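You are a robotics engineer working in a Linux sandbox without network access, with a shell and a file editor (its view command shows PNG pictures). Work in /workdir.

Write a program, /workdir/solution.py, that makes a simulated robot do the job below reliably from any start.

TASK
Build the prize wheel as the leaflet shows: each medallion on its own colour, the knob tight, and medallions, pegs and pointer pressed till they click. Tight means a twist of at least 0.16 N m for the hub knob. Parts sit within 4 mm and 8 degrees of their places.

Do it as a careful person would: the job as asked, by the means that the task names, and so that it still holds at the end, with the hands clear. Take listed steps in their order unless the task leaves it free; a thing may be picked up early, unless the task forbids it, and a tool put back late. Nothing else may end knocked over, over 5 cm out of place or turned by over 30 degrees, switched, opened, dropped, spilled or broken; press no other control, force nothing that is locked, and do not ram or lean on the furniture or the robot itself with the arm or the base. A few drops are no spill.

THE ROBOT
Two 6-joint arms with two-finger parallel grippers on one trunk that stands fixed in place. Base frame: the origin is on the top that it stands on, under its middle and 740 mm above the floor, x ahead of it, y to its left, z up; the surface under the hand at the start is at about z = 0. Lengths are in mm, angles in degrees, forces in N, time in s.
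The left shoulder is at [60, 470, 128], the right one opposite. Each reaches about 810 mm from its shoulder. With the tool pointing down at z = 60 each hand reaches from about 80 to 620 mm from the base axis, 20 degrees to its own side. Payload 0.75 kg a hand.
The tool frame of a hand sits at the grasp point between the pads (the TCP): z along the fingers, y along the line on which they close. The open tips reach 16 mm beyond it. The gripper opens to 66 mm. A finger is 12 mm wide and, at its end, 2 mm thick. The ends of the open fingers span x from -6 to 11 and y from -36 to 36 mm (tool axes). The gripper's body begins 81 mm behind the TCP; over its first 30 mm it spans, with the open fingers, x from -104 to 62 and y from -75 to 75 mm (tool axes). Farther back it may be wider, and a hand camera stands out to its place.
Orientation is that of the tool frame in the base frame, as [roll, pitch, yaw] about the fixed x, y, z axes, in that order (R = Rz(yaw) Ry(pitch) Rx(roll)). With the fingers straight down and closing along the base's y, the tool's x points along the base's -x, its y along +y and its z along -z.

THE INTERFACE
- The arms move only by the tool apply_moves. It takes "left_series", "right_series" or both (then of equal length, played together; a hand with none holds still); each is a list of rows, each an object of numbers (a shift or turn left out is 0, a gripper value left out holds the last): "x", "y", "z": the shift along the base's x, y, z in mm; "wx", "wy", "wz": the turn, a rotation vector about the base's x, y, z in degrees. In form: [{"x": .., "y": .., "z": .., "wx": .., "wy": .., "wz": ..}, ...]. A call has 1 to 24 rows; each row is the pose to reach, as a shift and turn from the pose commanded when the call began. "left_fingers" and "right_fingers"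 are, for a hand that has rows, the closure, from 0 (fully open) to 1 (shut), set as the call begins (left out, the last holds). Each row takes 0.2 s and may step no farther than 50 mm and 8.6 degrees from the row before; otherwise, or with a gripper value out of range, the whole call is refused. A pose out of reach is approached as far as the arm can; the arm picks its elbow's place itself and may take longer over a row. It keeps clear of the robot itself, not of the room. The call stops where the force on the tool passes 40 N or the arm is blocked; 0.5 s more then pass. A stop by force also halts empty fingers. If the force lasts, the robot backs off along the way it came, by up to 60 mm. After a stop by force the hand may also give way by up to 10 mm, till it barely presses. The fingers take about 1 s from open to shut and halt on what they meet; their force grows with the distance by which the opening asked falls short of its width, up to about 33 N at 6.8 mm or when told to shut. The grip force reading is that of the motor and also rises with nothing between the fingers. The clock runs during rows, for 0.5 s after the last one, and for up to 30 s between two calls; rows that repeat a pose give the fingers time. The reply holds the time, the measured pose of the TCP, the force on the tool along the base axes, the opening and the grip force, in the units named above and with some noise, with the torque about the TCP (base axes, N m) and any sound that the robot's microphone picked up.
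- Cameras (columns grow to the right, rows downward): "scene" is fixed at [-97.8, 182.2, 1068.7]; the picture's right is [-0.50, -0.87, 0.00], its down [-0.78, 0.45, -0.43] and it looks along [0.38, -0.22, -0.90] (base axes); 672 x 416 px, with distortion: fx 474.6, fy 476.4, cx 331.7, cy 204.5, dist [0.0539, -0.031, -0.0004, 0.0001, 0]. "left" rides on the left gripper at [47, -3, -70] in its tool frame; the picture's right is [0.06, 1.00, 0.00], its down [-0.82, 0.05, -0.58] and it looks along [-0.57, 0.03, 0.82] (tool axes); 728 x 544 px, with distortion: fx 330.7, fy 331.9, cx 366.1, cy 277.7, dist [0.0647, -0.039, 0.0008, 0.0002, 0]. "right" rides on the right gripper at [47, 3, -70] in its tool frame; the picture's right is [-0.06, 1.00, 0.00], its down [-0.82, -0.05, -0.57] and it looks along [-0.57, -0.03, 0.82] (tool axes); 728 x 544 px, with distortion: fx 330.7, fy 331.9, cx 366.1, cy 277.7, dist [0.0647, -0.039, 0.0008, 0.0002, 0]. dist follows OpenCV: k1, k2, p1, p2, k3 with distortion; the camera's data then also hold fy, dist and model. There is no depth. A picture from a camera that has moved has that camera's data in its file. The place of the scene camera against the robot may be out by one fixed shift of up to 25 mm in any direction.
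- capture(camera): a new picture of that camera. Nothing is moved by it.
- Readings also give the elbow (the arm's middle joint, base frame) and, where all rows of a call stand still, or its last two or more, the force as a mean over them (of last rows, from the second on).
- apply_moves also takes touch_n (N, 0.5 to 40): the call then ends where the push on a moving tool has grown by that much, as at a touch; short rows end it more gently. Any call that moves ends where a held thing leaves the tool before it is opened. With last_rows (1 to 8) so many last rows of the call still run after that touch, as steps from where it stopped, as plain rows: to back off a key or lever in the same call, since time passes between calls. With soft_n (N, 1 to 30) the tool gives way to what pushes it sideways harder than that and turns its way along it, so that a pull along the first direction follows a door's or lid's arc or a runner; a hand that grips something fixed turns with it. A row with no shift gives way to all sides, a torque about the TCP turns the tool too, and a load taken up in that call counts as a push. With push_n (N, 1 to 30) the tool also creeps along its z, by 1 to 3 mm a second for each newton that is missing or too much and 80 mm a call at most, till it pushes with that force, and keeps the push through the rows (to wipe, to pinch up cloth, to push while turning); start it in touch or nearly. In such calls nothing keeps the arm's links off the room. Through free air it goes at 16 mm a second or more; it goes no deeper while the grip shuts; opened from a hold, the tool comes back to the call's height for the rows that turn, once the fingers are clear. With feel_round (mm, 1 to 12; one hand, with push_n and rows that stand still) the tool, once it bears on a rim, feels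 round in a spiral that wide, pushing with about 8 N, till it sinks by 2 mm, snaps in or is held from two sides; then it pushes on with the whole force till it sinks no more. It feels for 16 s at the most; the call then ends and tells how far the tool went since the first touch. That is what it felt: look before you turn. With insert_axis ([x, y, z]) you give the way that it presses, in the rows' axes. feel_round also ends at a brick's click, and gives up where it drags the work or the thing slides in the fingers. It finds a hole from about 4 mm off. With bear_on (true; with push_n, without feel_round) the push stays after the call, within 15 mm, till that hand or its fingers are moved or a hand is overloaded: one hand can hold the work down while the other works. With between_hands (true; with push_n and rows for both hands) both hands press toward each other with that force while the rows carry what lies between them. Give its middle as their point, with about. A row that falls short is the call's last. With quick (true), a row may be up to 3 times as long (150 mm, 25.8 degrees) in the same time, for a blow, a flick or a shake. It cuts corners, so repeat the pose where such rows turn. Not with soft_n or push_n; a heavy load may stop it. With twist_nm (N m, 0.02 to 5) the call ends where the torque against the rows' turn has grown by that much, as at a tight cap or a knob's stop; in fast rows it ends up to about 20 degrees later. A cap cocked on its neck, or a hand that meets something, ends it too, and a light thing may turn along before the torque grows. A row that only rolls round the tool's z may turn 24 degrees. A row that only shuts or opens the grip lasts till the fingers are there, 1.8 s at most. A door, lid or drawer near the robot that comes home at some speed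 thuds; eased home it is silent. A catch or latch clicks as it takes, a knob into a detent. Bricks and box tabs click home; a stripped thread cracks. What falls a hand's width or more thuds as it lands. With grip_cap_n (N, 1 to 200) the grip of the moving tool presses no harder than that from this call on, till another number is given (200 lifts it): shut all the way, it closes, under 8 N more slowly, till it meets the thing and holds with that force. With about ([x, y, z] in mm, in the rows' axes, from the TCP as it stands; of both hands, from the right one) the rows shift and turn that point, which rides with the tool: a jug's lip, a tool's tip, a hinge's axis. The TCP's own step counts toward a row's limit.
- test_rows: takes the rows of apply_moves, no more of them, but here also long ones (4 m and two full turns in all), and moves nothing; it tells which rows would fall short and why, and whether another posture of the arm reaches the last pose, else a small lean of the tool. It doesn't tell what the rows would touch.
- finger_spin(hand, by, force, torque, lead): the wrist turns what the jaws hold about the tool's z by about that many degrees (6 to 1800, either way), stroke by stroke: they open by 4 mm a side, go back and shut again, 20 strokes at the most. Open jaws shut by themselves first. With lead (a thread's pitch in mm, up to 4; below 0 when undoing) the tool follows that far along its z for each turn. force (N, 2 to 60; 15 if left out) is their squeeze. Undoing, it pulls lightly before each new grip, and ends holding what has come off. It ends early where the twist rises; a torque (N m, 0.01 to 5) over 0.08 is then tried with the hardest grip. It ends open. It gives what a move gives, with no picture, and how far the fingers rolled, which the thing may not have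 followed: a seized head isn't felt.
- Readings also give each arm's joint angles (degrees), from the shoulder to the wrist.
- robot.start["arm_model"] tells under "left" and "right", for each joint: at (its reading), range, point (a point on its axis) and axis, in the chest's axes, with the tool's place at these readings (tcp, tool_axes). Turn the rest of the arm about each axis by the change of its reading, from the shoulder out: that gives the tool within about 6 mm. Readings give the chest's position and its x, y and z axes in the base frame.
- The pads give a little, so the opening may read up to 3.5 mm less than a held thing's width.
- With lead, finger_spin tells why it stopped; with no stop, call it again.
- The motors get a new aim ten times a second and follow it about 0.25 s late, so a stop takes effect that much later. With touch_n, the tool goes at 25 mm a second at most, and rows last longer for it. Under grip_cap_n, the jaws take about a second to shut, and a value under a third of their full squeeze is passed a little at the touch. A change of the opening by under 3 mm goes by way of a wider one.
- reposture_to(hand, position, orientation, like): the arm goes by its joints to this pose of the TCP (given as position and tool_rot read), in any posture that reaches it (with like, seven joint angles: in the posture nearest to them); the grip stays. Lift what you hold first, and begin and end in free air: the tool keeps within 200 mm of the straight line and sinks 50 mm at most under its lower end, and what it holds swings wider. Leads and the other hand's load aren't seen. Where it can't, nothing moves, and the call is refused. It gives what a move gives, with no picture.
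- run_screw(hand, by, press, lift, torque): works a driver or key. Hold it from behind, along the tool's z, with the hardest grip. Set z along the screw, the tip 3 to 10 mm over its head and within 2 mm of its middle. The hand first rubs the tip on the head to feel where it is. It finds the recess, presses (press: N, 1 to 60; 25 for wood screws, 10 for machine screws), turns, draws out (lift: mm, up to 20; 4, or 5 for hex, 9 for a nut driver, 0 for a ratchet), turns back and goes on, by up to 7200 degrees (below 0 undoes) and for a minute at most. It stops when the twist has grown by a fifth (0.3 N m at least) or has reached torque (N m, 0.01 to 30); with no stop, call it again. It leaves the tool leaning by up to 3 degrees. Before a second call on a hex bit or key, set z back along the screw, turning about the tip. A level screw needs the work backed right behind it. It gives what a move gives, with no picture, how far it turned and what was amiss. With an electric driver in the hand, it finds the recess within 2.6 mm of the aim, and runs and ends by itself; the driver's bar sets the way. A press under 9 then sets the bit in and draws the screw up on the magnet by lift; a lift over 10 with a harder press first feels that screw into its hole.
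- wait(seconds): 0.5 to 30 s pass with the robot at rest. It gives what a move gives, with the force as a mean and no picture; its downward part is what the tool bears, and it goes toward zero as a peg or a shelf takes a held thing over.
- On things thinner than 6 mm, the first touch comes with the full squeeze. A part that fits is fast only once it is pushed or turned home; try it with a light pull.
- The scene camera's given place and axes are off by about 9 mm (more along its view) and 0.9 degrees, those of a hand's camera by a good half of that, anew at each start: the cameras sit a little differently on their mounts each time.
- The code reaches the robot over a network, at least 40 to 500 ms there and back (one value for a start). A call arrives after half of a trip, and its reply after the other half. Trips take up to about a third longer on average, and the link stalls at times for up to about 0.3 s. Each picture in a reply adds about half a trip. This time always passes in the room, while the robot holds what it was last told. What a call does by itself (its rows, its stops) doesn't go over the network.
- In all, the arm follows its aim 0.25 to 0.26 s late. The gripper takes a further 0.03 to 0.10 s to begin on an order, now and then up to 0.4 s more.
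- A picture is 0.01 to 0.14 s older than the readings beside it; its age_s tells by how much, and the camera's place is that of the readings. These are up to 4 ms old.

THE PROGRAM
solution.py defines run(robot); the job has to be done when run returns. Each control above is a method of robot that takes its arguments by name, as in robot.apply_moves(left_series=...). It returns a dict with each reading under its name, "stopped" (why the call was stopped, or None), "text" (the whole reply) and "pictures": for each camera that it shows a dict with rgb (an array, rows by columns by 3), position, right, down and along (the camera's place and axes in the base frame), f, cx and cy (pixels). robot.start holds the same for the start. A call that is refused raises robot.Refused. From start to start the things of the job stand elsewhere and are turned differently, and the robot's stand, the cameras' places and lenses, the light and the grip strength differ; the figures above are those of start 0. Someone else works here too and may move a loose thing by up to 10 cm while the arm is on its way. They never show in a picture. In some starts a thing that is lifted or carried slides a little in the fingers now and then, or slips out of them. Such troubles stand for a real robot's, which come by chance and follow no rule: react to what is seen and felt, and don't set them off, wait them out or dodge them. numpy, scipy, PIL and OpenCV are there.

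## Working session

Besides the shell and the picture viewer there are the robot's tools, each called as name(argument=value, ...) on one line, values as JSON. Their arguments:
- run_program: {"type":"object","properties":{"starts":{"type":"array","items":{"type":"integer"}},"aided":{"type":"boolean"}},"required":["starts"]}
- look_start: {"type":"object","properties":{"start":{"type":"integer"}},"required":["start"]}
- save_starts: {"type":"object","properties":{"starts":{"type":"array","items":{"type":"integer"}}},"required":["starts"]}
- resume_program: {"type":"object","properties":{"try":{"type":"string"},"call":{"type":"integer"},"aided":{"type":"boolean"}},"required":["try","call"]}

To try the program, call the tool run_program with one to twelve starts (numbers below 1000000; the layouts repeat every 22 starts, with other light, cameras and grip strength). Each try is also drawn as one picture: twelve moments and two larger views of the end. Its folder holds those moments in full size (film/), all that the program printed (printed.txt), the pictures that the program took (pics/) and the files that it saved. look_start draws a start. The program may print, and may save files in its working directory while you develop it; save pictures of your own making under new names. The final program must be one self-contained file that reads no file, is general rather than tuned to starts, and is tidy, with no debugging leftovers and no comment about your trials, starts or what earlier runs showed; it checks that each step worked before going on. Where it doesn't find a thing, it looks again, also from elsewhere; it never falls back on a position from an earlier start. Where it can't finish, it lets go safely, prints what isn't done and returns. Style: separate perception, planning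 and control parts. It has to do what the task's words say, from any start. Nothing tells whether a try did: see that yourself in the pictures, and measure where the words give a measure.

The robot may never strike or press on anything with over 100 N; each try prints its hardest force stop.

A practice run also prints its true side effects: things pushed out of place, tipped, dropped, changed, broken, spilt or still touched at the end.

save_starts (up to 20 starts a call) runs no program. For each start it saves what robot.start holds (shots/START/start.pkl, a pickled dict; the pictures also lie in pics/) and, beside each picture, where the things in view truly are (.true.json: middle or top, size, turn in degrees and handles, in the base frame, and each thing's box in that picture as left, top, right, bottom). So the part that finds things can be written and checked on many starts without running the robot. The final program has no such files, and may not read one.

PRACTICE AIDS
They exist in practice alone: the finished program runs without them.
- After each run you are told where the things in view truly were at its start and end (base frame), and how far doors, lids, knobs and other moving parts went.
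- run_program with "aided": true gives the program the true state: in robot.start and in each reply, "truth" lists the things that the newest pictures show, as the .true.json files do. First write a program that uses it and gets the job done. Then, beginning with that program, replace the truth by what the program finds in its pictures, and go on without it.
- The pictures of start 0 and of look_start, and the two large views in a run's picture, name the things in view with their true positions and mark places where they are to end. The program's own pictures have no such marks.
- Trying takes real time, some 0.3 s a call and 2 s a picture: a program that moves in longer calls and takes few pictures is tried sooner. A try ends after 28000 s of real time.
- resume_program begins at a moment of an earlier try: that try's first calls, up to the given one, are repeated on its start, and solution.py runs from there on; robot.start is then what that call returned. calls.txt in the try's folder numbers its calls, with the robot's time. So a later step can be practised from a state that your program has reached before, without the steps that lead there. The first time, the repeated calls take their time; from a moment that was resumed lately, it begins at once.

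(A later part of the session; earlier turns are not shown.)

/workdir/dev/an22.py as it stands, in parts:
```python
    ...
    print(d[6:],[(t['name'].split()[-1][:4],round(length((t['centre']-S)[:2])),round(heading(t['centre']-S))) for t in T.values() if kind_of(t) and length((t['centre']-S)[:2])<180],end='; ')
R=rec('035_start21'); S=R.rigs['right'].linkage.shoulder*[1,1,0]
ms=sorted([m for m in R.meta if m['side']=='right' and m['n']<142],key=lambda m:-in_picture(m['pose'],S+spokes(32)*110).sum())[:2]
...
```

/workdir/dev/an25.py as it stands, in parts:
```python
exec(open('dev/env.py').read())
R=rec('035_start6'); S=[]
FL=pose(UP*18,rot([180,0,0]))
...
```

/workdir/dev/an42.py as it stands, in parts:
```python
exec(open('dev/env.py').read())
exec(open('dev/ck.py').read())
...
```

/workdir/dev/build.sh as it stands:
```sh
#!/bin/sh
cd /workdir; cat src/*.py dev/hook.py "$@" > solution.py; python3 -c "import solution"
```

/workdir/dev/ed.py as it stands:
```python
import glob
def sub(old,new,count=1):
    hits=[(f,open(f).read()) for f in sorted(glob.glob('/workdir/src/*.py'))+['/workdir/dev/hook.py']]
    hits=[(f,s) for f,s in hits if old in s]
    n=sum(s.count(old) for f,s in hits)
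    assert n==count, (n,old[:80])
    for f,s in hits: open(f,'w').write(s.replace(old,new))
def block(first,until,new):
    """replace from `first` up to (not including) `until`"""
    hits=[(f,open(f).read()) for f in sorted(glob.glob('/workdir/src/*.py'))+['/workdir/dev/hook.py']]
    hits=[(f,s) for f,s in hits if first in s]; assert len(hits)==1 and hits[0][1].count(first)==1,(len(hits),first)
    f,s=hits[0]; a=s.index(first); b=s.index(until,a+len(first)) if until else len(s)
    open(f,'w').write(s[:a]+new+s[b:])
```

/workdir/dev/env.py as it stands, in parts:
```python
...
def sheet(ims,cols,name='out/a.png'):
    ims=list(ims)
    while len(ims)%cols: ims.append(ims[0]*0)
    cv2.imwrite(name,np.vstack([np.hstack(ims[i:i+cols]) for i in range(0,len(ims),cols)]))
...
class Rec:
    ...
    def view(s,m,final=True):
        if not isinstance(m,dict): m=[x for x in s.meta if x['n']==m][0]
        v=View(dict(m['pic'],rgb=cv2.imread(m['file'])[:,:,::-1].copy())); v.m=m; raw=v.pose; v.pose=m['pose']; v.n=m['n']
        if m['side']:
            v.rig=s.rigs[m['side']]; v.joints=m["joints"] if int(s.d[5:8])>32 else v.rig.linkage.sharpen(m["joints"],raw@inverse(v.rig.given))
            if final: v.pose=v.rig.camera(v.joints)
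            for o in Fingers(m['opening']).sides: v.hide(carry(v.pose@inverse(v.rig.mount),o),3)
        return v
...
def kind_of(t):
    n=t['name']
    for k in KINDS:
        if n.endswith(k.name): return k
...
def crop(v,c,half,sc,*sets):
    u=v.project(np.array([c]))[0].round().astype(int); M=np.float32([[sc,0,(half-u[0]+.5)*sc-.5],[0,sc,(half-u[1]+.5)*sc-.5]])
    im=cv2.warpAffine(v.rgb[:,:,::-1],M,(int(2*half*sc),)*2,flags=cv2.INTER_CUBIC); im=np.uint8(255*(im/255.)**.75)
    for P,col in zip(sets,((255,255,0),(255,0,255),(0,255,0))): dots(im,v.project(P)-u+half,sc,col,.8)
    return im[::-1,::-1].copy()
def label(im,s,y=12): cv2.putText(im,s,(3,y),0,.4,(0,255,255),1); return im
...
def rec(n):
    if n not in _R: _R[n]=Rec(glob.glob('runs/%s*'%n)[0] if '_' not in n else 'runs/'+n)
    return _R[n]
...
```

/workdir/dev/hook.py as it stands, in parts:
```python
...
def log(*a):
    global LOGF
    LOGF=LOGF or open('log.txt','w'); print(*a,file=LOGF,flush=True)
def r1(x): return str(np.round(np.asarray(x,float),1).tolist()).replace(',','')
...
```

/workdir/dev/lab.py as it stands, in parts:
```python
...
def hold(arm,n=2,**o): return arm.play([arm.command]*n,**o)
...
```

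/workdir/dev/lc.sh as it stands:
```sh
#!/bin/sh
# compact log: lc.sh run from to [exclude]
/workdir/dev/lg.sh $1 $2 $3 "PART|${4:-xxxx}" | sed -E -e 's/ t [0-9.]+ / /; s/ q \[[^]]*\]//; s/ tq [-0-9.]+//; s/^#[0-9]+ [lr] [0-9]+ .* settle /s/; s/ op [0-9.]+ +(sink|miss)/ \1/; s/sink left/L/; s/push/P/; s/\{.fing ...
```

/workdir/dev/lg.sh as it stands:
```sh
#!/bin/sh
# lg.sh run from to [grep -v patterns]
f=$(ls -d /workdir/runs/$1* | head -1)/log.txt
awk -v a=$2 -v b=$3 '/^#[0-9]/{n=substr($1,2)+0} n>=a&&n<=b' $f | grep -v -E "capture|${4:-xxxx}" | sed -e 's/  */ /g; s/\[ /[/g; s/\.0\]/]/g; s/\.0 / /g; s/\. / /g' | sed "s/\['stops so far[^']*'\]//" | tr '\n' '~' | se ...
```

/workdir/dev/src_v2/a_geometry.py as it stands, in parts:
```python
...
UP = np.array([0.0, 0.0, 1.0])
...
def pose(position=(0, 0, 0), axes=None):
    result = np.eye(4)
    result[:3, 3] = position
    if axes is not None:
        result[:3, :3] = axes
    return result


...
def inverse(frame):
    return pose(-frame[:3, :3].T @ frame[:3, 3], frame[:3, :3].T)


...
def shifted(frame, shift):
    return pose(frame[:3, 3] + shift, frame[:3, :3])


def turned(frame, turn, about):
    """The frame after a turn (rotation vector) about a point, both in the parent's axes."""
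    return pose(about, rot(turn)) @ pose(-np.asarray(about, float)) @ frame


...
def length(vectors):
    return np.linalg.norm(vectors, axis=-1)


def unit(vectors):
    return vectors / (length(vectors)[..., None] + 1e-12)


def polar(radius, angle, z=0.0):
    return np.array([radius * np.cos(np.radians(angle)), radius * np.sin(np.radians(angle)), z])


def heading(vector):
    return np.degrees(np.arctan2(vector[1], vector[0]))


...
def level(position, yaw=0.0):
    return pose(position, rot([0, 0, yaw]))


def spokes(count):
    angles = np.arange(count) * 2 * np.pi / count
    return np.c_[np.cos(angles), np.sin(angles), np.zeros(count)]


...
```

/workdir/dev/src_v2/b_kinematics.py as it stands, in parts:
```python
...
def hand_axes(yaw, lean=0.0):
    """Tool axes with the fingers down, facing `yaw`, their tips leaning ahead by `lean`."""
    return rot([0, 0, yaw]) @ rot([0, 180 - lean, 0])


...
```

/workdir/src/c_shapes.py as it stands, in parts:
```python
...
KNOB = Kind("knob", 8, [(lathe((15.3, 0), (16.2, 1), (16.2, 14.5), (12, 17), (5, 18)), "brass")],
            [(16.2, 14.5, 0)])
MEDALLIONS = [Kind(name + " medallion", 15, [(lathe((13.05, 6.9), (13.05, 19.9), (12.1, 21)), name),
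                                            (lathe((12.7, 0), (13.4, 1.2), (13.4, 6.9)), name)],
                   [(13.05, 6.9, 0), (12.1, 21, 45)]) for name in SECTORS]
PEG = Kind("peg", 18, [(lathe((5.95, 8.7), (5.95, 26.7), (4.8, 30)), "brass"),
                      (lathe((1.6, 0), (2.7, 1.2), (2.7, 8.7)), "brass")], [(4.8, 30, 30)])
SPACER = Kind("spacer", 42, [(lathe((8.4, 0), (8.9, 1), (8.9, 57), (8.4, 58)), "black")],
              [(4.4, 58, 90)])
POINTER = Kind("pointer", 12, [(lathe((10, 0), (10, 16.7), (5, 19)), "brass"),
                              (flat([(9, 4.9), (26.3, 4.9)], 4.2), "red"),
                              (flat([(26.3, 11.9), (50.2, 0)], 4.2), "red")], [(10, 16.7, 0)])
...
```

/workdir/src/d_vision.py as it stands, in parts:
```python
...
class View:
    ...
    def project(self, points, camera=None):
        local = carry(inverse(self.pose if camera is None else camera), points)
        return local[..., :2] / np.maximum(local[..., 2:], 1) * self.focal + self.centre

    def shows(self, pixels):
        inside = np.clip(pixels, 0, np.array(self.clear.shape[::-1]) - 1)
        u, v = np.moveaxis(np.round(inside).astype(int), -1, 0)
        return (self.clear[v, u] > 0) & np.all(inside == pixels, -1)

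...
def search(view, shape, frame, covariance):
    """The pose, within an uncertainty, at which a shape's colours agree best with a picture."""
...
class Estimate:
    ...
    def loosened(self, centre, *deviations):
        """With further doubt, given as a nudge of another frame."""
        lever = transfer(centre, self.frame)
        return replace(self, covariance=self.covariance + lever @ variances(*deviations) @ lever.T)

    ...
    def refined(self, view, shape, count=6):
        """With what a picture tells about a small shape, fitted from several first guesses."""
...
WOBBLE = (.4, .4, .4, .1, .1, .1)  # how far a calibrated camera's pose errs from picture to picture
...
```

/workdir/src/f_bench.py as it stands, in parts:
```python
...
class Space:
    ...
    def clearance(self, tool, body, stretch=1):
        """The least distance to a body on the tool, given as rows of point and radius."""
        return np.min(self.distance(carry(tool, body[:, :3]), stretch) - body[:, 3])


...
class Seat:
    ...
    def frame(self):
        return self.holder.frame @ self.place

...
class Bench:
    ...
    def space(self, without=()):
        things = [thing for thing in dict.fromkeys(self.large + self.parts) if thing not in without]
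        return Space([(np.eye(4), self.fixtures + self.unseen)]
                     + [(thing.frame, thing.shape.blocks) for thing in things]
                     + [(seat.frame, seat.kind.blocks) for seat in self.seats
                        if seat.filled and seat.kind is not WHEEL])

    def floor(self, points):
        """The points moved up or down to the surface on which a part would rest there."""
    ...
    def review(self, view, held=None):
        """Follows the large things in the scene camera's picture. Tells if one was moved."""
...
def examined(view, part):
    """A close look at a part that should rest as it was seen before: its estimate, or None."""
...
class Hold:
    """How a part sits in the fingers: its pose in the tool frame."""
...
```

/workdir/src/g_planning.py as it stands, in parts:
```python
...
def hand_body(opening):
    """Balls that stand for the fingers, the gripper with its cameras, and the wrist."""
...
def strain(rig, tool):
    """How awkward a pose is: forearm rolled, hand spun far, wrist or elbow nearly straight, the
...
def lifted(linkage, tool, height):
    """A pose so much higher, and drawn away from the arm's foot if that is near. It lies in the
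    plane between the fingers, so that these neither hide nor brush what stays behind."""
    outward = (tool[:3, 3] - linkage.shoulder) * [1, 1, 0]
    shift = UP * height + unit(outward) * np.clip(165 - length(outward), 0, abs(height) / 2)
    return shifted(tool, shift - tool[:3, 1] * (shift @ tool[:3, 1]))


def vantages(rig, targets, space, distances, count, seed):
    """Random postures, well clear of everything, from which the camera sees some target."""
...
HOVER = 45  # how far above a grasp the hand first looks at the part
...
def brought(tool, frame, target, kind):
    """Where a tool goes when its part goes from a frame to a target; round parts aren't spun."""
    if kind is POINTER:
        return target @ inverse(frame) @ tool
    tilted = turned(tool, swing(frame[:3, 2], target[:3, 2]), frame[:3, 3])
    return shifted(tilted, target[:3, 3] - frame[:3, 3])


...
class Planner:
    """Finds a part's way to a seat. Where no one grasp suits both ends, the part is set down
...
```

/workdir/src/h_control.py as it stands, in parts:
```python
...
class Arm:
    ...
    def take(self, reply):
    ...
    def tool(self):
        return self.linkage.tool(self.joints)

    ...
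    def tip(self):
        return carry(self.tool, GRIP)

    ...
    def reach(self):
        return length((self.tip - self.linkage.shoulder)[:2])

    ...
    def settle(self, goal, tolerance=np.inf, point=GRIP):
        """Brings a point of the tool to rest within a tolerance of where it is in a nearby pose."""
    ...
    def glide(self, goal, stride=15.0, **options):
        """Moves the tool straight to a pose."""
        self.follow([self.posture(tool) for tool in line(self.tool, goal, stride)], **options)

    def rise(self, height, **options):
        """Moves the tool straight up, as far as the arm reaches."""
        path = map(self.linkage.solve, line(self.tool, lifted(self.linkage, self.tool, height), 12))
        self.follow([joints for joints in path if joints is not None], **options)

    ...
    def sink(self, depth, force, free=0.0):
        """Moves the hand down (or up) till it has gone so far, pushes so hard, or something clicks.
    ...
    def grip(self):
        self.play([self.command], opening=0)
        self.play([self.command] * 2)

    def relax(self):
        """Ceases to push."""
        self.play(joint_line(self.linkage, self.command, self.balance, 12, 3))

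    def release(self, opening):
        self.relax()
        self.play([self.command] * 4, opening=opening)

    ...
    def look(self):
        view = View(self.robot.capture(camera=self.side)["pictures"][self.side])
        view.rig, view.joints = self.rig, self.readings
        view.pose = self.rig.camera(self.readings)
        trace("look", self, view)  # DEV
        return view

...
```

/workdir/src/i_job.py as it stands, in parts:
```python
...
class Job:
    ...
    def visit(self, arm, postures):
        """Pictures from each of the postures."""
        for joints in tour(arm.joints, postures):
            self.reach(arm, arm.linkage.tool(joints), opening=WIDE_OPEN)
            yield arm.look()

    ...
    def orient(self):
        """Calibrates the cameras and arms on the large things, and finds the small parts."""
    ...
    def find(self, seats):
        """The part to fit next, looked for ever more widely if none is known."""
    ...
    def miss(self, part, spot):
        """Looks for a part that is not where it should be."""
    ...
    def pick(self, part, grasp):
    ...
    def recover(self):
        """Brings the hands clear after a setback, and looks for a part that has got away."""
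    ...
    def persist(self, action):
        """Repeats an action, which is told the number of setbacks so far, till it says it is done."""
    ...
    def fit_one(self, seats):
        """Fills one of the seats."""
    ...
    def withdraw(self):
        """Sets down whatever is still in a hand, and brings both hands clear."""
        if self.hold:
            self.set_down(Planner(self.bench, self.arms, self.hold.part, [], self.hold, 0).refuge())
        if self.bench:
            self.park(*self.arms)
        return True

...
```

```bash
cd /workdir && ls runs/042_start37/ck* runs/042_start49/ck* | tr '\n' ' '; dev/lc.sh 042_start37 338 372; cat > dev/x11.py <<'E'
RESUME=('042_start49',196)
def main(job):
    b=job.bench; part=job.find(b.due); arm=job.arms[1]
    def tr(): return [(t['centre'],t['tilt']) for t in SPY.truth if 'knob' in t['name']]
    grasp=Planner(b,job.arms,part,b.due,None,0).start[('right',0,0)]
    job.reach(arm,lifted(arm.linkage,grasp.tool,HOVER),opening=54); planned=part.frame
    for dx,dz in [(0,0),(0,2),(0,4),(4,2),(-4,2),(0,6),(6,0),(-6,0),(0,8),(4,5),(-4,5)]:
        est=examined(job.look(arm),part)
        if not est: print('gone',tr()); return
        for k in range(2):
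            goal=brought(grasp.tool,planned,est.frame,KNOB)@pose([dx,0,-dz])
            if not k: arm.glide(shifted(goal,4*UP),9)
            arm.settle(shifted(goal,UP*(dz==0)),.8); est=est.loosened(arm.tool,WOBBLE).refined(job.look(arm),KNOB)
        part.frame=level(est.frame[:3,3]*[1,1,0]+planned[:3,3]*UP)
        arm.grip(); rel=(inverse(arm.tool)@est.frame)[:3,3]; ops=[arm.opening]; t0=tr(); z0=arm.tip[2]
        try:
            arm.rise(14); ops.append(arm.opening); arm.settle(arm.tool); ops.append(arm.opening)
            job.hold=Hold(part,grasp,pose(rel,(inverse(arm.tool)@est.frame)[:3,:3])); job.look(arm); print(dx,dz,r1(rel),ops,r1(job.hold.frame[:3,3]),t0,tr(),'%.1f'%(arm.tip[2]-z0))
            arm.sink(arm.tip[2]-z0+1,1,10)
        except Setback as e: print(dx,dz,r1(rel),ops,str(e)[:50])
        job.hold=None; arm.release(54); arm.rise(HOVER); arm.settle(arm.tool)
E
dev/build.sh dev/x11.py
```

```text
runs/042_start37/ck255.pkl runs/042_start37/ck283.pkl runs/042_start37/ck319.pkl runs/042_start37/ck492.pkl runs/042_start37/ck518.pkl runs/042_start37/ck585.pkl runs/042_start49/ck130.pkl runs/042_start49/ck163.pkl runs/042_start49/ck196.pkl runs/042_start49/ck315.pkl runs/042_start49/ck337.pkl runs/042_start49/ck373.pkl runs/042_start49/ck405.pkl runs/042_start49/ck442.pkl runs/042_start49/ck478.pkl runs/042_start49/ck521.pkl runs/042_start49/ck549.pkl runs/042_start49/ck574.pkl runs/042_start49/ck601.pkl runs/042_start49/ck642.pkl runs/042_start49/ck708.pkl runs/042_start49/ck765.pkl runs/042_start49/ck811.pkl runs/042_start49/ck848.pkl #338 r 1 [126.5 -40.7 25.2] f [0.2 1.1 -0.1] op 31.1 
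#339 r 4 F0.18} [126.6 -40.4 25.4] f [-1.2 1.2 -0.7] op 54.2 
#340 r 4 go
LEG #340 knob [125 -45 9] up 1 cost 1.1 ('left', 0, 0) op 54 54 seat [232.3 162 67] turn 0
#341 r 21 go
#342 l 24 F0.18} [128.4 -50 119.2] f [-1.9 12.1 -1.3] op 53.8 
#343 l 2 go s[-0.5 -1.2 4.7]
 EXAM 0.71 0.76 [-1 -1.8 1.1 0 0.2 2.5] ERR [-7 0.2 1.1] tilt 0/0
#346 l 5 go s[0.6 -1.3 1.6] s[0.6 -1.2 0.9] s[0.1 0.8 0.3]
 CLOSER 0.69 [-0.1 -0.2 0.9 0.2 0.5 0.1] ERR [-7 -0.1 2] tilt 0/0 L 1.9 P -4.4
#351 l 4 [130.4 -50.5 25.4] f [-0.8 5.5 2.2] L -1.1 P -0.2
#352 l 1 F1.0} [130.8 -49.6 24.1] f [-1.6 8.7 1.2] op 30.4 
#353 l 2 [130.8 -49.6 24.1] f [-1.2 8.1 1.6] op 30.4 
#354 l 4 go
SETBACK #354 the knob is not in the hand
#355 l 2 [131.1 -48.7 66.8] f [0.9 -0.6 1.6] op 0 ['stopped in row 1 (left hand): the held thing left the tool; the commanded pose is now the measured one']
SETBACK #355 stopped in row 1 (left hand): the held thing left the tool; the commanded pose is now the measured one
#356 l 1 [131.1 -48.6 66.8] f [0.9 -2.5 0.9] op 0 
#357 l 5 go
LEG #357 knob [124 -47.1 11] up 1 cost 1.7 ('left', 0, 0) op 54 54 seat [232.3 162 67] turn 0
#358 l 2 go s[-0.6 1.1 -0.3]
 EXAM 0.74 0.77 [-0.4 3 -0.3 -0 0 2] ERR [-7.3 -0.1 1.7] tilt 0/0
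#361 l 5 go s[0 0.3 -0.3]
 CLOSER 0.71 [-0.2 -0.4 0.2 0.3 0.3 0.3] ERR [-7.5 -0.6 2] tilt 1/0 L 1.9 P -4.3
#364 l 4 [130.3 -49 25.6] f [-0.8 5.5 2.1] L -0.9 P -0.7
#365 l 1 F1.0} [130.3 -48.1 24.3] f [-1.2 6.4 1.9] op 31.1 
#366 l 2 [130.3 -48.1 24.3] f [-0.8 6.2 2.4] op 31.1 
#367 l 4 go
#368 l 17 [183.8 15.4 132.8] f [-4 10.5 -3.5] op 0 ['stopped in row 9 (left hand): the held thing left the tool; the commanded pose is now the measured one']
SETBACK #368 stopped in row 9 (left hand): the held thing left the tool; the commanded pose is now the measured one
#369 l 1 [182.8 14.4 133] f [-3.5 12 -2] op 0 
#370 l 4 F0.18} [182.9 13.1 133.2] f [-0.5 3 0.7] op 54.2 
#371 l 20 go sight Plate doubt 3.5 m 126 sh 0.61 [-0.2 0.4 -0 0 0 -0] sight Plate doubt 75.3 m 126 sh 0.61 [-0.1 0.5 -0.1 0 0 -0] sight Plate doubt 3.5 m 169 sh 0.83 [-0.4 1.3 -0.1 0 -0 -0.2] sight Plate doubt 75.3 m 169 sh 0.83 [-0.4 1.5 0 0 -0 -0.2] sight Wheel doubt 3.5 m 174 sh 0.37 [1 1.6 -0.3 -0 0 0.3] sight Wheel doubt 17
```

resume_program(try="042_start49", call=196, aided=true)

```text
start 49: the program ran to its end; ended at 706 s after 216 calls; force stops 0; side effects: none; picture: runs/045_start49/film.png
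truly, at the start (base frame, mm): wheel base middle [308.0, 90.0, 45.0], turned -90.0 degrees; nylon bearing middle [328.0, -412.0, 6.0], turned 49.0 degrees; prize wheel middle [324.0, 401.0, 20.0], turned -67.0 degrees; long spacer middle [274.0, -215.0, 33.0], turned -10.0 degrees; red medallion middle [276.0, -120.0, 15.0], turned 20.0 degrees; yellow medallion middle [482.0, -236.0, 11.0], turned 26.0 degrees; green medallion middle [134.0, -96.0, 11.0], turned -98.0 degrees; blue medallion middle [171.0, -349.0, 11.0], turned -51.0 degrees; white medallion middle [289.0, -169.0, 15.0], turned 162.0 degrees; hub knob middle [391.0, -130.0, 13.0], turned -30.0 degrees; black medallion middle [471.0, -143.0, 11.0], turned -140.0 degrees; brass peg middle [136.0, -221.0, 15.0], turned 109.0 degrees; brass peg middle [216.0, -210.0, 10.0], turned 149.0 degrees; brass peg middle [311.0, -253.0, 19.0], turned 61.0 degrees; brass peg middle [283.0, -295.0, 19.0], turned 86.0 degrees; brass peg middle [141.0, -290.0, 15.0], turned -33.0 degrees
truly, at the end (base frame, mm): wheel base middle [308.0, 90.0, 45.0], turned -90.0 degrees; prize wheel middle [308.0, 110.0, 50.0], turned -105.0 degrees; long spacer middle [274.0, -215.0, 33.0], turned -10.0 degrees; red medallion middle [276.0, -120.0, 15.0], turned 20.0 degrees; yellow medallion middle [482.0, -236.0, 11.0], turned 26.0 degrees; green medallion middle [134.0, -96.0, 11.0], turned -98.0 degrees; blue medallion middle [171.0, -349.0, 11.0], turned -51.0 degrees; white medallion middle [289.0, -169.0, 15.0], turned 162.0 degrees; hub knob middle [364.0, -158.0, 13.0], turned -31.0 degrees; black medallion middle [471.0, -143.0, 11.0], turned -140.0 degrees; brass peg middle [136.0, -221.0, 15.0], turned 109.0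 degrees; brass peg middle [216.0, -209.0, 10.0], turned 149.0 degrees; brass peg middle [311.0, -253.0, 19.0], turned 61.0 degrees; brass peg middle [283.0, -295.0, 19.0], turned 86.0 degrees; brass peg middle [141.0, -290.0, 15.0], turned -33.0 degrees; brass peg middle [400.0, -50.0, 6.0], turned 176.0 degrees
0 0 [4.0 -0.5 20.3] [31.5, 31.5, 31.5] [3.8 -0.1 20.2] [([391.0, -130.0, 13.0], 0)] [([390.0, -130.0, 22.0], 0)] 9.1
0 2 [2.0 -0.5 21.5] [31.5, 31.5, 31.5] [3.8 -0.0 22.0] [([387.0, -132.0, 13.0], 0)] [([384.0, -134.0, 23.0], 1)] 9.6
0 4 [3.3 -0.6 23.0] [31.5, 31.5, 31.5] [3.6 -0.1 23.1] [([383.0, -136.0, 13.0], 0)] [([382.0, -137.0, 23.0], 1)] 9.8
4 2 [-1.4 0.1 20.2] [31.5, 31.5, 31.5] [-1.6 -0.1 20.4] [([380.0, -139.0, 13.0], 0)] [([380.0, -140.0, 23.0], 0)] 10.5
-4 2 [8.2 -0.1 21.6] [31.5, 31.5, 31.5] [7.9 -0.1 21.6] [([379.0, -141.0, 13.0], 0)] [([379.0, -140.0, 24.0], 0)] 11.0
0 6 [3.8 0.1 25.5] [31.3, 31.3, 31.3] [3.7 0.0 25.6] [([378.0, -142.0, 13.0], 0)] [([378.0, -142.0, 22.0], 0)] 9.3
6 0 [-3.3 -0.7 20.2] [31.3, 31.3, 31.3] [-3.4 -0.1 20.4] [([376.0, -143.0, 13.0], 0)] [([375.0, -145.0, 23.0], 0)] 9.8
-6 0 [8.9 0.7 20.6] [31.3, 31.3, 31.3] [8.8 -0.1 20.8] [([374.0, -147.0, 13.0], 0)] [([373.0, -148.0, 22.0], 1)] 8.7
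0 8 [2.3 0.1 27.2] [31.3, 31.3, 31.3] [2.4 -0.0 27.5] [([372.0, -148.0, 13.0], 0)] [([370.0, -150.0, 22.0], 1)] 9.4
4 5 [-0.4 -0.3 24.5] [31.3, 31.3, 31.3] [0.3 -0.0 24.8] [([368.0, -151.0, 13.0], 0)] [([367.0, -152.0, 24.0], 1)] 11.2
-4 5 [6.6 0.9 23.6] [31.5, 31.5, 31.5] [6.1 -0.1 23.8] [([367.0, -155.0, 13.0], 0)] [([365.0, -157.0, 23.0], 1)] 10.5
DONE
calls 412 real 451 robot 253 cpu 11 mem 131
```

```bash
cd /workdir && sed -i 's/for dx,dz in .*/for dx,dz,sp in [(0,0,15),(0,2,15),(0,4,15),(0,3,12),(0,3,18),(0,3,9),(0,3,21),(0,5,45),(0,3,-15),(0,6,15),(3,4,15),(-3,4,15),(0,8,15)]:/; s/@pose(\[dx,0,-dz\])/@pose([dx,0,-dz])@level(GRIP,sp)@pose(-GRIP)/; s/print(dx,dz,/print(dx,dz,sp,/g; s/arm.rise(14); ops.append(arm.opening); arm.settle(arm.tool);/arm.rise(24); ops.append(arm.opening); arm.settle(arm.tool); arm.play([arm.command]*20);/; s/+1,1,10)/+1,1,18)/' dev/x11.py; dev/build.sh dev/x11.py
```

```text
(no output)
```

resume_program(try="042_start49", call=196, aided=true)

```text
start 49: the program ran to its end; ended at 825 s after 270 calls; force stops 0; side effects: none; picture: runs/046_start49/film.png
truly, at the start (base frame, mm): wheel base middle [308.0, 90.0, 45.0], turned -90.0 degrees; nylon bearing middle [328.0, -412.0, 6.0], turned 49.0 degrees; prize wheel middle [324.0, 401.0, 20.0], turned -67.0 degrees; long spacer middle [274.0, -215.0, 33.0], turned -10.0 degrees; red medallion middle [276.0, -120.0, 15.0], turned 20.0 degrees; yellow medallion middle [482.0, -236.0, 11.0], turned 26.0 degrees; green medallion middle [134.0, -96.0, 11.0], turned -98.0 degrees; blue medallion middle [171.0, -349.0, 11.0], turned -51.0 degrees; white medallion middle [289.0, -169.0, 15.0], turned 162.0 degrees; hub knob middle [391.0, -130.0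, 13.0], turned -30.0 degrees; black medallion middle [471.0, -143.0, 11.0], turned -140.0 degrees; brass peg middle [136.0, -221.0, 15.0], turned 109.0 degrees; brass peg middle [216.0, -210.0, 10.0], turned 149.0 degrees; brass peg middle [311.0, -253.0, 19.0], turned 61.0 degrees; brass peg middle [283.0, -295.0, 19.0], turned 86.0 degrees; brass peg middle [141.0, -290.0, 15.0], turned -33.0 degrees
truly, at the end (base frame, mm): wheel base middle [308.0, 90.0, 45.0], turned -90.0 degrees; prize wheel middle [308.0, 110.0, 50.0], turned -105.0 degrees; long spacer middle [274.0, -215.0, 33.0], turned -10.0 degrees; red medallion middle [276.0, -120.0, 15.0], turned 20.0 degrees; yellow medallion middle [482.0, -236.0, 11.0], turned 26.0 degrees; green medallion middle [134.0, -96.0, 11.0], turned -98.0 degrees; blue medallion middle [171.0, -349.0, 11.0], turned -51.0 degrees; white medallion middle [289.0, -169.0, 15.0], turned 162.0 degrees; hub knob middle [342.0, -185.0, 13.0], turned -30.0 degrees; black medallion middle [471.0, -143.0, 11.0], turned -140.0 degrees; brass peg middle [136.0, -221.0, 15.0], turned 109.0 degrees; brass peg middle [216.0, -209.0, 10.0], turned 149.0 degrees; brass peg middle [311.0, -253.0, 19.0], turned 61.0 degrees; brass peg middle [283.0, -295.0, 19.0], turned 86.0 degrees; brass peg middle [141.0, -290.0, 15.0], turned -33.0 degrees; brass peg middle [400.0, -50.0, 6.0], turned 176.0 degrees
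0 0 15 [3.9 -0.3 20.0] [30.6, 30.6, 30.6] [3.8 -0.0 20.1] [([391.0, -130.0, 13.0], 0)] [([390.0, -131.0, 32.0], 0)] 19.1
0 2 15 [2.7 0.7 20.9] [30.6, 30.6, 30.6] [2.7 -0.0 20.9] [([387.0, -134.0, 13.0], 0)] [([386.0, -135.0, 34.0], 0)] 20.7
0 4 15 [3.1 0.3 24.3] [30.6, 30.6, 30.6] [2.9 -0.0 24.6] [([382.0, -140.0, 13.0], 0)] [([381.0, -141.0, 34.0], 0)] 21.1
0 3 12 [2.6 0.3 22.1] [30.6, 30.6, 30.6] [2.5 -0.0 22.2] [([378.0, -145.0, 13.0], 0)] [([377.0, -146.0, 35.0], 1)] 21.9
0 3 18 [3.9 -0.1 22.7] [30.8, 30.8, 30.8] [3.8 -0.1 23.1] [([374.0, -148.0, 13.0], 0)] [([373.0, -149.0, 35.0], 1)] 22.5
0 3 9 [3.4 0.3 24.2] [30.8, 30.8, 30.8] [3.4 -0.0 24.4] [([370.0, -152.0, 13.0], 0)] [([370.0, -153.0, 35.0], 0)] 21.7
0 3 21 [3.2 0.1 21.7] [31.3, 31.3, 31.3] [3.2 -0.1 21.7] [([368.0, -156.0, 13.0], 0)] [([368.0, -157.0, 34.0], 0)] 20.6
0 5 45 [3.5 0.3 23.7] [30.6, 30.6, 30.6] [4.0 -0.1 23.8] [([364.0, -160.0, 13.0], 0)] [([365.0, -159.0, 33.0], 1)] 19.9
0 3 -15 [2.5 -0.7 22.8] [30.6, 30.6, 30.6] [2.5 -0.0 22.8] [([362.0, -162.0, 13.0], 0)] [([360.0, -163.0, 34.0], 1)] 20.9
0 6 15 [3.0 0.0 24.7] [30.6, 30.6, 30.6] [3.0 -0.0 24.9] [([357.0, -167.0, 13.0], 0)] [([357.0, -167.0, 33.0], 0)] 20.1
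3 4 15 [-1.8 2.0 23.0] [30.6, 30.6, 30.6] [-1.0 -0.0 23.6] [([353.0, -171.0, 13.0], 0)] [([352.0, -173.0, 34.0], 1)] 21.6
-3 4 15 [6.2 1.0 22.8] [30.6, 30.6, 30.6] [6.8 -0.1 23.0] [([349.0, -177.0, 13.0], 0)] [([349.0, -178.0, 35.0], 1)] 21.5
0 8 15 [4.4 -0.2 26.4] [30.6, 30.6, 30.6] [4.3 -0.1 26.7] [([345.0, -181.0, 13.0], 0)] [([345.0, -181.0, 35.0], 0)] 21.8
DONE
calls 466 real 341 robot 329 cpu 14 mem 130
```

```bash
cd /workdir && cat > dev/an43.py <<'E'
exec(open('dev/env.py').read())
ims=[]; cases=[]
for d in ['035_start6','035_start2','042_start24','042_start25','042_start26','042_start29','042_start37']:
    R=rec(d); G={}
    for m in R.meta:
        if not m['side']: continue
        for t in m['truth'] or []:
            k=kind_of(t)
            if k and k is not PEG and t['tilt']>15 and t['centre'][2]<60 and length(m['pose'][:3,3]-t['centre'])>112:
                G.setdefault((t['name'],tuple(np.round(np.array(t['centre'])/10)),round(t['tilt']/20)),[]).append((length(m['pose'][:3,3]-t['centre']),m['n'],t))
    for key,L in G.items():
        L.sort(key=lambda x:x[0]); n=0
        for dist,mn,t in L:
            v=R.view(mn)
            if v.shows(v.project(np.array(t['centre'])+spokes(8)*10)).all():
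                ims.append(label(label(crop(v,t['centre'],int(9000/dist),90/int(9000/dist)),'%s %d'%(d.replace('start',''),mn)),'%s %d d%d'%(t['name'][:6],t['tilt'],dist),26)); n+=1
                if n==2: break
        cases.append((d,t,[x[1] for x in L])); print(d,t['name'],t['centre'],t['tilt'],t['yaw'],len(L))
pickle.dump(cases,open('out/odd.pkl','wb'))
sheet([cv2.resize(i,(180,180)) for i in ims],10)
E
python3 dev/an43.py
```

```text
035_start6 hub knob [254.0, -57.0, 16.0] 90 -74.0 8
035_start6 hub knob [232.0, -75.0, 16.0] 90 88.0 8
035_start6 hub knob [125.0, 41.0, 16.0] 90 30.0 2
035_start6 hub knob [126.0, 43.0, 9.0] 180 45.0 1
035_start6 hub knob [230.0, -78.0, 9.0] 180 -144.0 2
042_start24 hub knob [389.0, -157.0, 16.0] 30 -70.0 642
042_start24 yellow medallion [58.0, -226.0, 11.0] 180 2.0 599
042_start24 green medallion [414.0, -259.0, 13.0] 90 -171.0 34
042_start24 green medallion [221.0, 81.0, 35.0] 90 151.0 1
042_start24 green medallion [224.0, 80.0, 33.0] 180 110.0 551
042_start25 red medallion [218.0, -343.0, 20.0] 36 -159.0 268
042_start25 white medallion [487.0, 5.0, 13.0] 90 90.0 10
042_start25 white medallion [133.0, -42.0, 13.0] 90 29.0 1
042_start25 white medallion [131.0, 49.0, 11.0] 180 -129.0 129
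042_start26 red medallion [642.0, -2112.0, -727.0] 90 -19.0 26
042_start26 yellow medallion [142.0, -209.0, 13.0] 90 -107.0 102
042_start26 green medallion [234.0, -207.0, 11.0] 180 -53.0 64
042_start29 red medallion [213.0, -341.0, 13.0] 90 -48.0 66
042_start29 red medallion [215.0, -340.0, 13.0] 90 -47.0 147
042_start29 yellow medallion [174.0, -181.0, 13.0] 90 -80.0 138
042_start29 green medallion [88.0, -336.0, 13.0] 90 139.0 34
042_start29 green medallion [126.0, -52.0, 13.0] 90 -59.0 8
042_start29 green medallion [122.0, -52.0, 13.0] 90 -64.0 50
```

View /workdir/out/a.png

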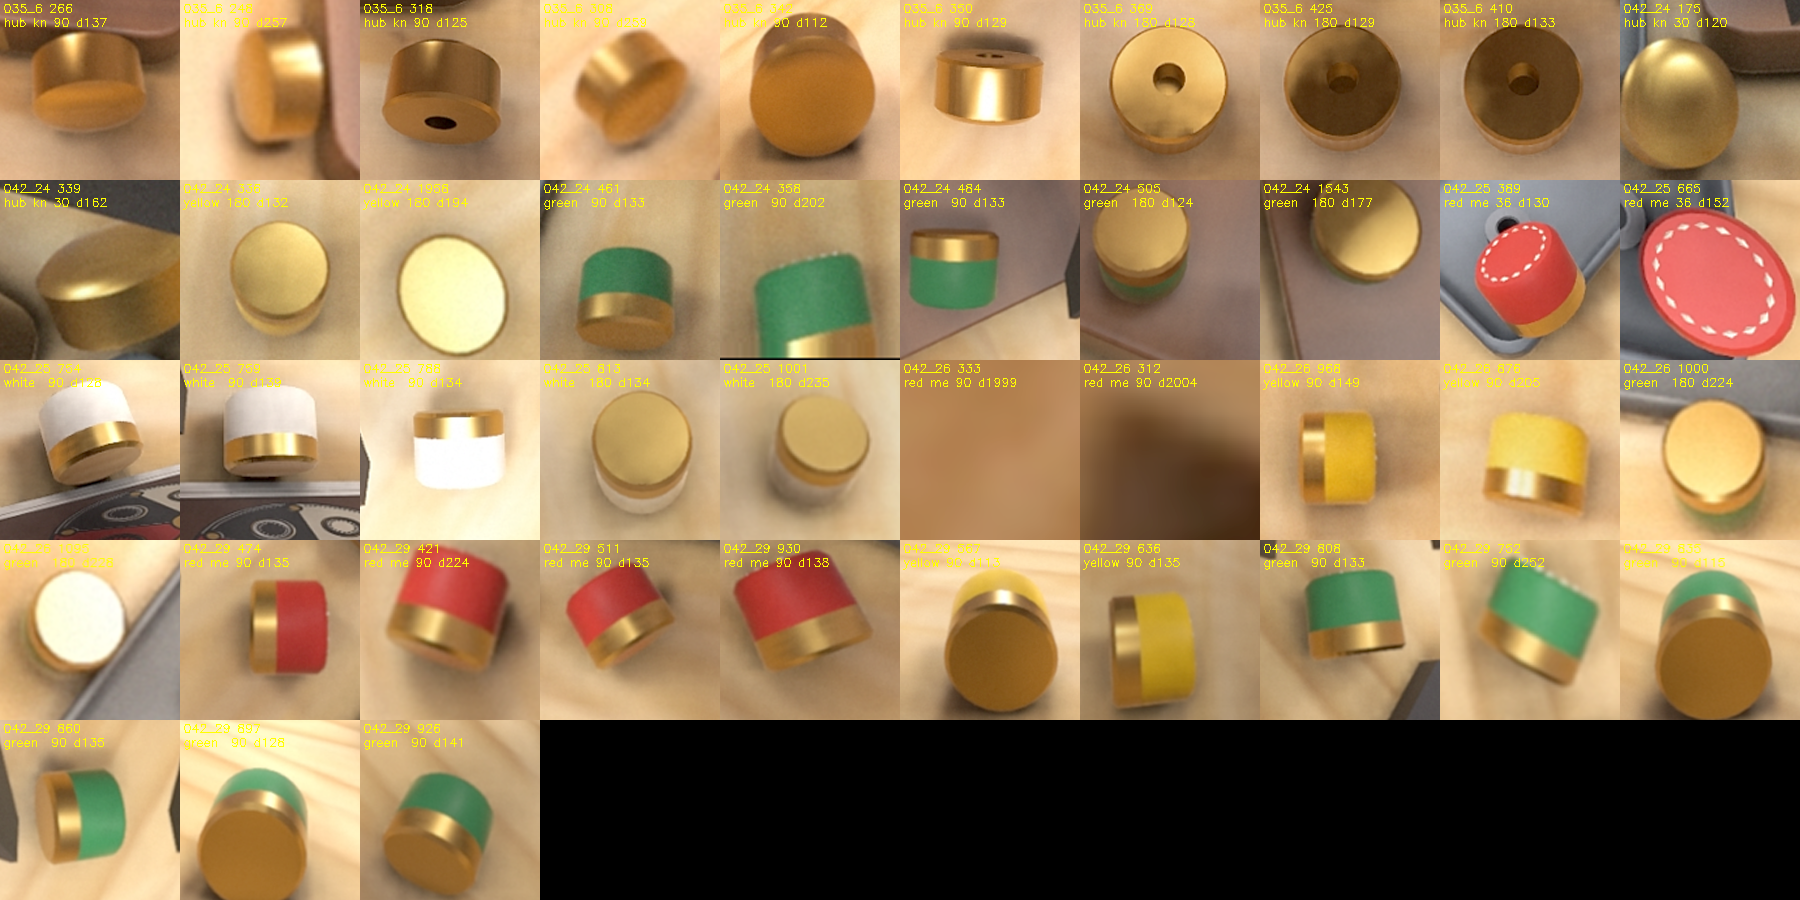

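```bash
cd /workdir && python3 - <<'E'
import re,glob,collections
C=collections.Counter()
for d in sorted(glob.glob('runs/03[3-9]*')+glob.glob('runs/04[0-2]*')):
    try: L=open(d+'/log.txt').read().split('\n')
    except: continue
    n=0;k=0
    for i,l in enumerate(L):
        if l.startswith('#'): n=l.split()[0]
        if l.startswith('LEG'): leg=l; k=0; sank=False; name=l.split()[2]
        if 'LINE' in l: sank=True
        if 'HOLD' in l:
            m=re.search(r'HOLD ([\d.]+) (\[.*?\]) ([\d.]+) (\[.*?\])',l); k+=1
            if k==1: C[name]+=1
            if float(m[3])>float(m[1])+.1 and k==1: print(d[5:],n,name,k,m[1],m[3],m[4])
        if l.startswith('SETB') and ('left the tool' in l or 'not in the hand' in l): print(d[5:],'   ',name,k,l[:60])
print(C)
E
```

```text
035_start0     knob 2 SETBACK #406 stopped in row 10 (right hand): the held thing 
035_start10     knob 0 SETBACK #1216 stopped in row 13 (left hand): the held thing 
035_start2     knob 0 SETBACK #214 stopped in row 24 (right hand): the held thing 
035_start6     knob 0 SETBACK #226 stopped in row 9 (left hand): the held thing le
035_start6     knob 0 SETBACK #419 the knob is not in the hand
035_start6     knob 0 SETBACK #420 stopped in row 2 (left hand): the held thing le
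035_start6     knob 0 SETBACK #435 the knob is not in the hand
041_start23     peg 0 SETBACK #743 the peg is not in the hand
041_start27     peg 0 SETBACK #734 the peg is not in the hand
041_start31     peg 0 SETBACK #736 the peg is not in the hand
041_start38     spacer 0 SETBACK #733 the spacer is not in the hand
041_start40     peg 0 SETBACK #583 the peg is not in the hand
041_start40     peg 0 SETBACK #904 the peg is not in the hand
042_start24 #494 green 1 0.36 0.65 [0.6 0.0 8.1 0.0 -6.2]
042_start25 #778 white 1 0.47 0.59 [-0.5 0.0 -0.9 0.0 -6.4]
042_start26     red 0 SETBACK #543 the red medallion is not in the hand
042_start26     red 0 SETBACK #630 the red medallion is not in the hand
042_start29     red 0 SETBACK #483 the red medallion is not in the hand
042_start29     green 0 SETBACK #866 the green medallion is not in the hand
042_start37     knob 0 SETBACK #354 the knob is not in the hand
042_start37     knob 0 SETBACK #355 stopped in row 1 (left hand): the held thing le
042_start37     knob 0 SETBACK #368 stopped in row 9 (left hand): the held thing le
Counter({'peg': 110, 'knob': 38, 'red': 23, 'green': 20, 'bearing': 18, 'wheel': 18, 'white': 17, 'yellow': 16, 'blue': 14, 'black': 13, 'spacer': 9, 'pointer': 9})
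```

```bash
cd /workdir && python3 - <<'E'
exec(open('dev/ed.py').read())
block('''        lost = self.hold if self.hold and not self.hold.firm else None''','''    def persist(''','''        lost = self.hold if self.hold and not self.hold.firm else None
        if lost:
            lost.arm.release(max(lost.grasp.opening, lost.arm.opening + 8))
        for arm in self.arms:
            height = 100 + (self.hold.part.shape.pinch if self.hold else 0)
            if arm.tip[2] < height:
                arm.relax()
                arm.rise(height - arm.tip[2])
        if lost:
            self.hold = None
            self.miss(lost.part, lost.arm.tip)

''')
E
cat > dev/x12.py <<'E'
MAXSB=60
def main(job):
    job.persist(lambda s: job.orient() or True); b=job.bench; rng=np.random.default_rng(int(job.arms[0].readings[1]*1000)%1000)
    for k in range(2): job.fit_one(b.due)
    CASES=[]
    for kind in [KNOB,POINTER,*MEDALLIONS,SPACER,PEG,PEG]:
      try:
        job.review(); n0=SPY.n; seats=[s for s in b.seats if s.kind is kind]
        P=[p for p in b.parts if p.shape is kind and p.score>.5 and p.frame[2,2]>.9 and not hasattr(p,'dropped')]
        if not P: continue
        part=P[0]; part.dropped=1; take=min(Planner(b,job.arms,part,seats,None,0).start.values(),key=lambda g:g.cost); job.pick(part,take); arm=take.arm
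        sp=b.space([part])
        for k in range(999):
            at=b.floor(np.array([[rng.uniform(150,420),rng.uniform(-330,130),0]]))[0]; tool=arm.tool
            goal=turned(pose(at+UP*rng.uniform(45,70)+UP*20*(kind in(SPACER,POINTER)),hand_axes(heading(at-arm.linkage.shoulder))),polar(rng.uniform(0,60),rng.uniform(0,360)),at+50*UP)
            if strain(arm.rig,goal)<.8 and sp.clearance(goal,np.vstack([hand_body(66),job.hold.load]))>8: break
        job.reach(arm,goal); job.hold=None; arm.release(66); arm.rise(60); job.review(); n1=SPY.n
        T=[t for t in SPY.truth if t['name'].endswith(kind.name) and not any(length(p.middle-t['centre'])<14 for p in b.parts if p is not part)]
        if not T: print('no truth',kind.name); t=dict(centre=at,tilt=-1,name=kind.name,yaw=0)
        else: t=min(T,key=lambda t:length(t['centre']-at))
        print(kind.name[:5],r1(at),t['centre'],t['tilt'])
        part.frame=level(np.array(t['centre'])-UP*kind.height/2); spot=np.array(t['centre'],float)
        arm=min(job.arms,key=lambda a:length(spot-a.linkage.shoulder))
        Q=vantages(arm.rig,[spot],b.space(),(150,200),60,0); C=[]
        D=[unit((arm.linkage.tool(q)@arm.rig.mount)[:3,3]-spot) for q in Q]
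        for k in range(4 if Q else 0): C.append(int(np.argmin([max([d@D[c] for c in C],default=d[2]) for d in D])))
        ns=[v.n for v in job.visit(arm,[Q[c] for c in C])]
        CASES.append((kind.name,t,n0,n1,ns,float(b.floor(spot[None])[0][2]))); pickle.dump(CASES,open('cases.pkl','wb'))
      except (Setback,SPY.Refused) as e:
        print('setback',str(e)[:60]); job.persist(lambda s: job.recover() or True)
        if job.hold: job.withdraw()
E
dev/build.sh dev/x12.py
```

```text
(no output)
```

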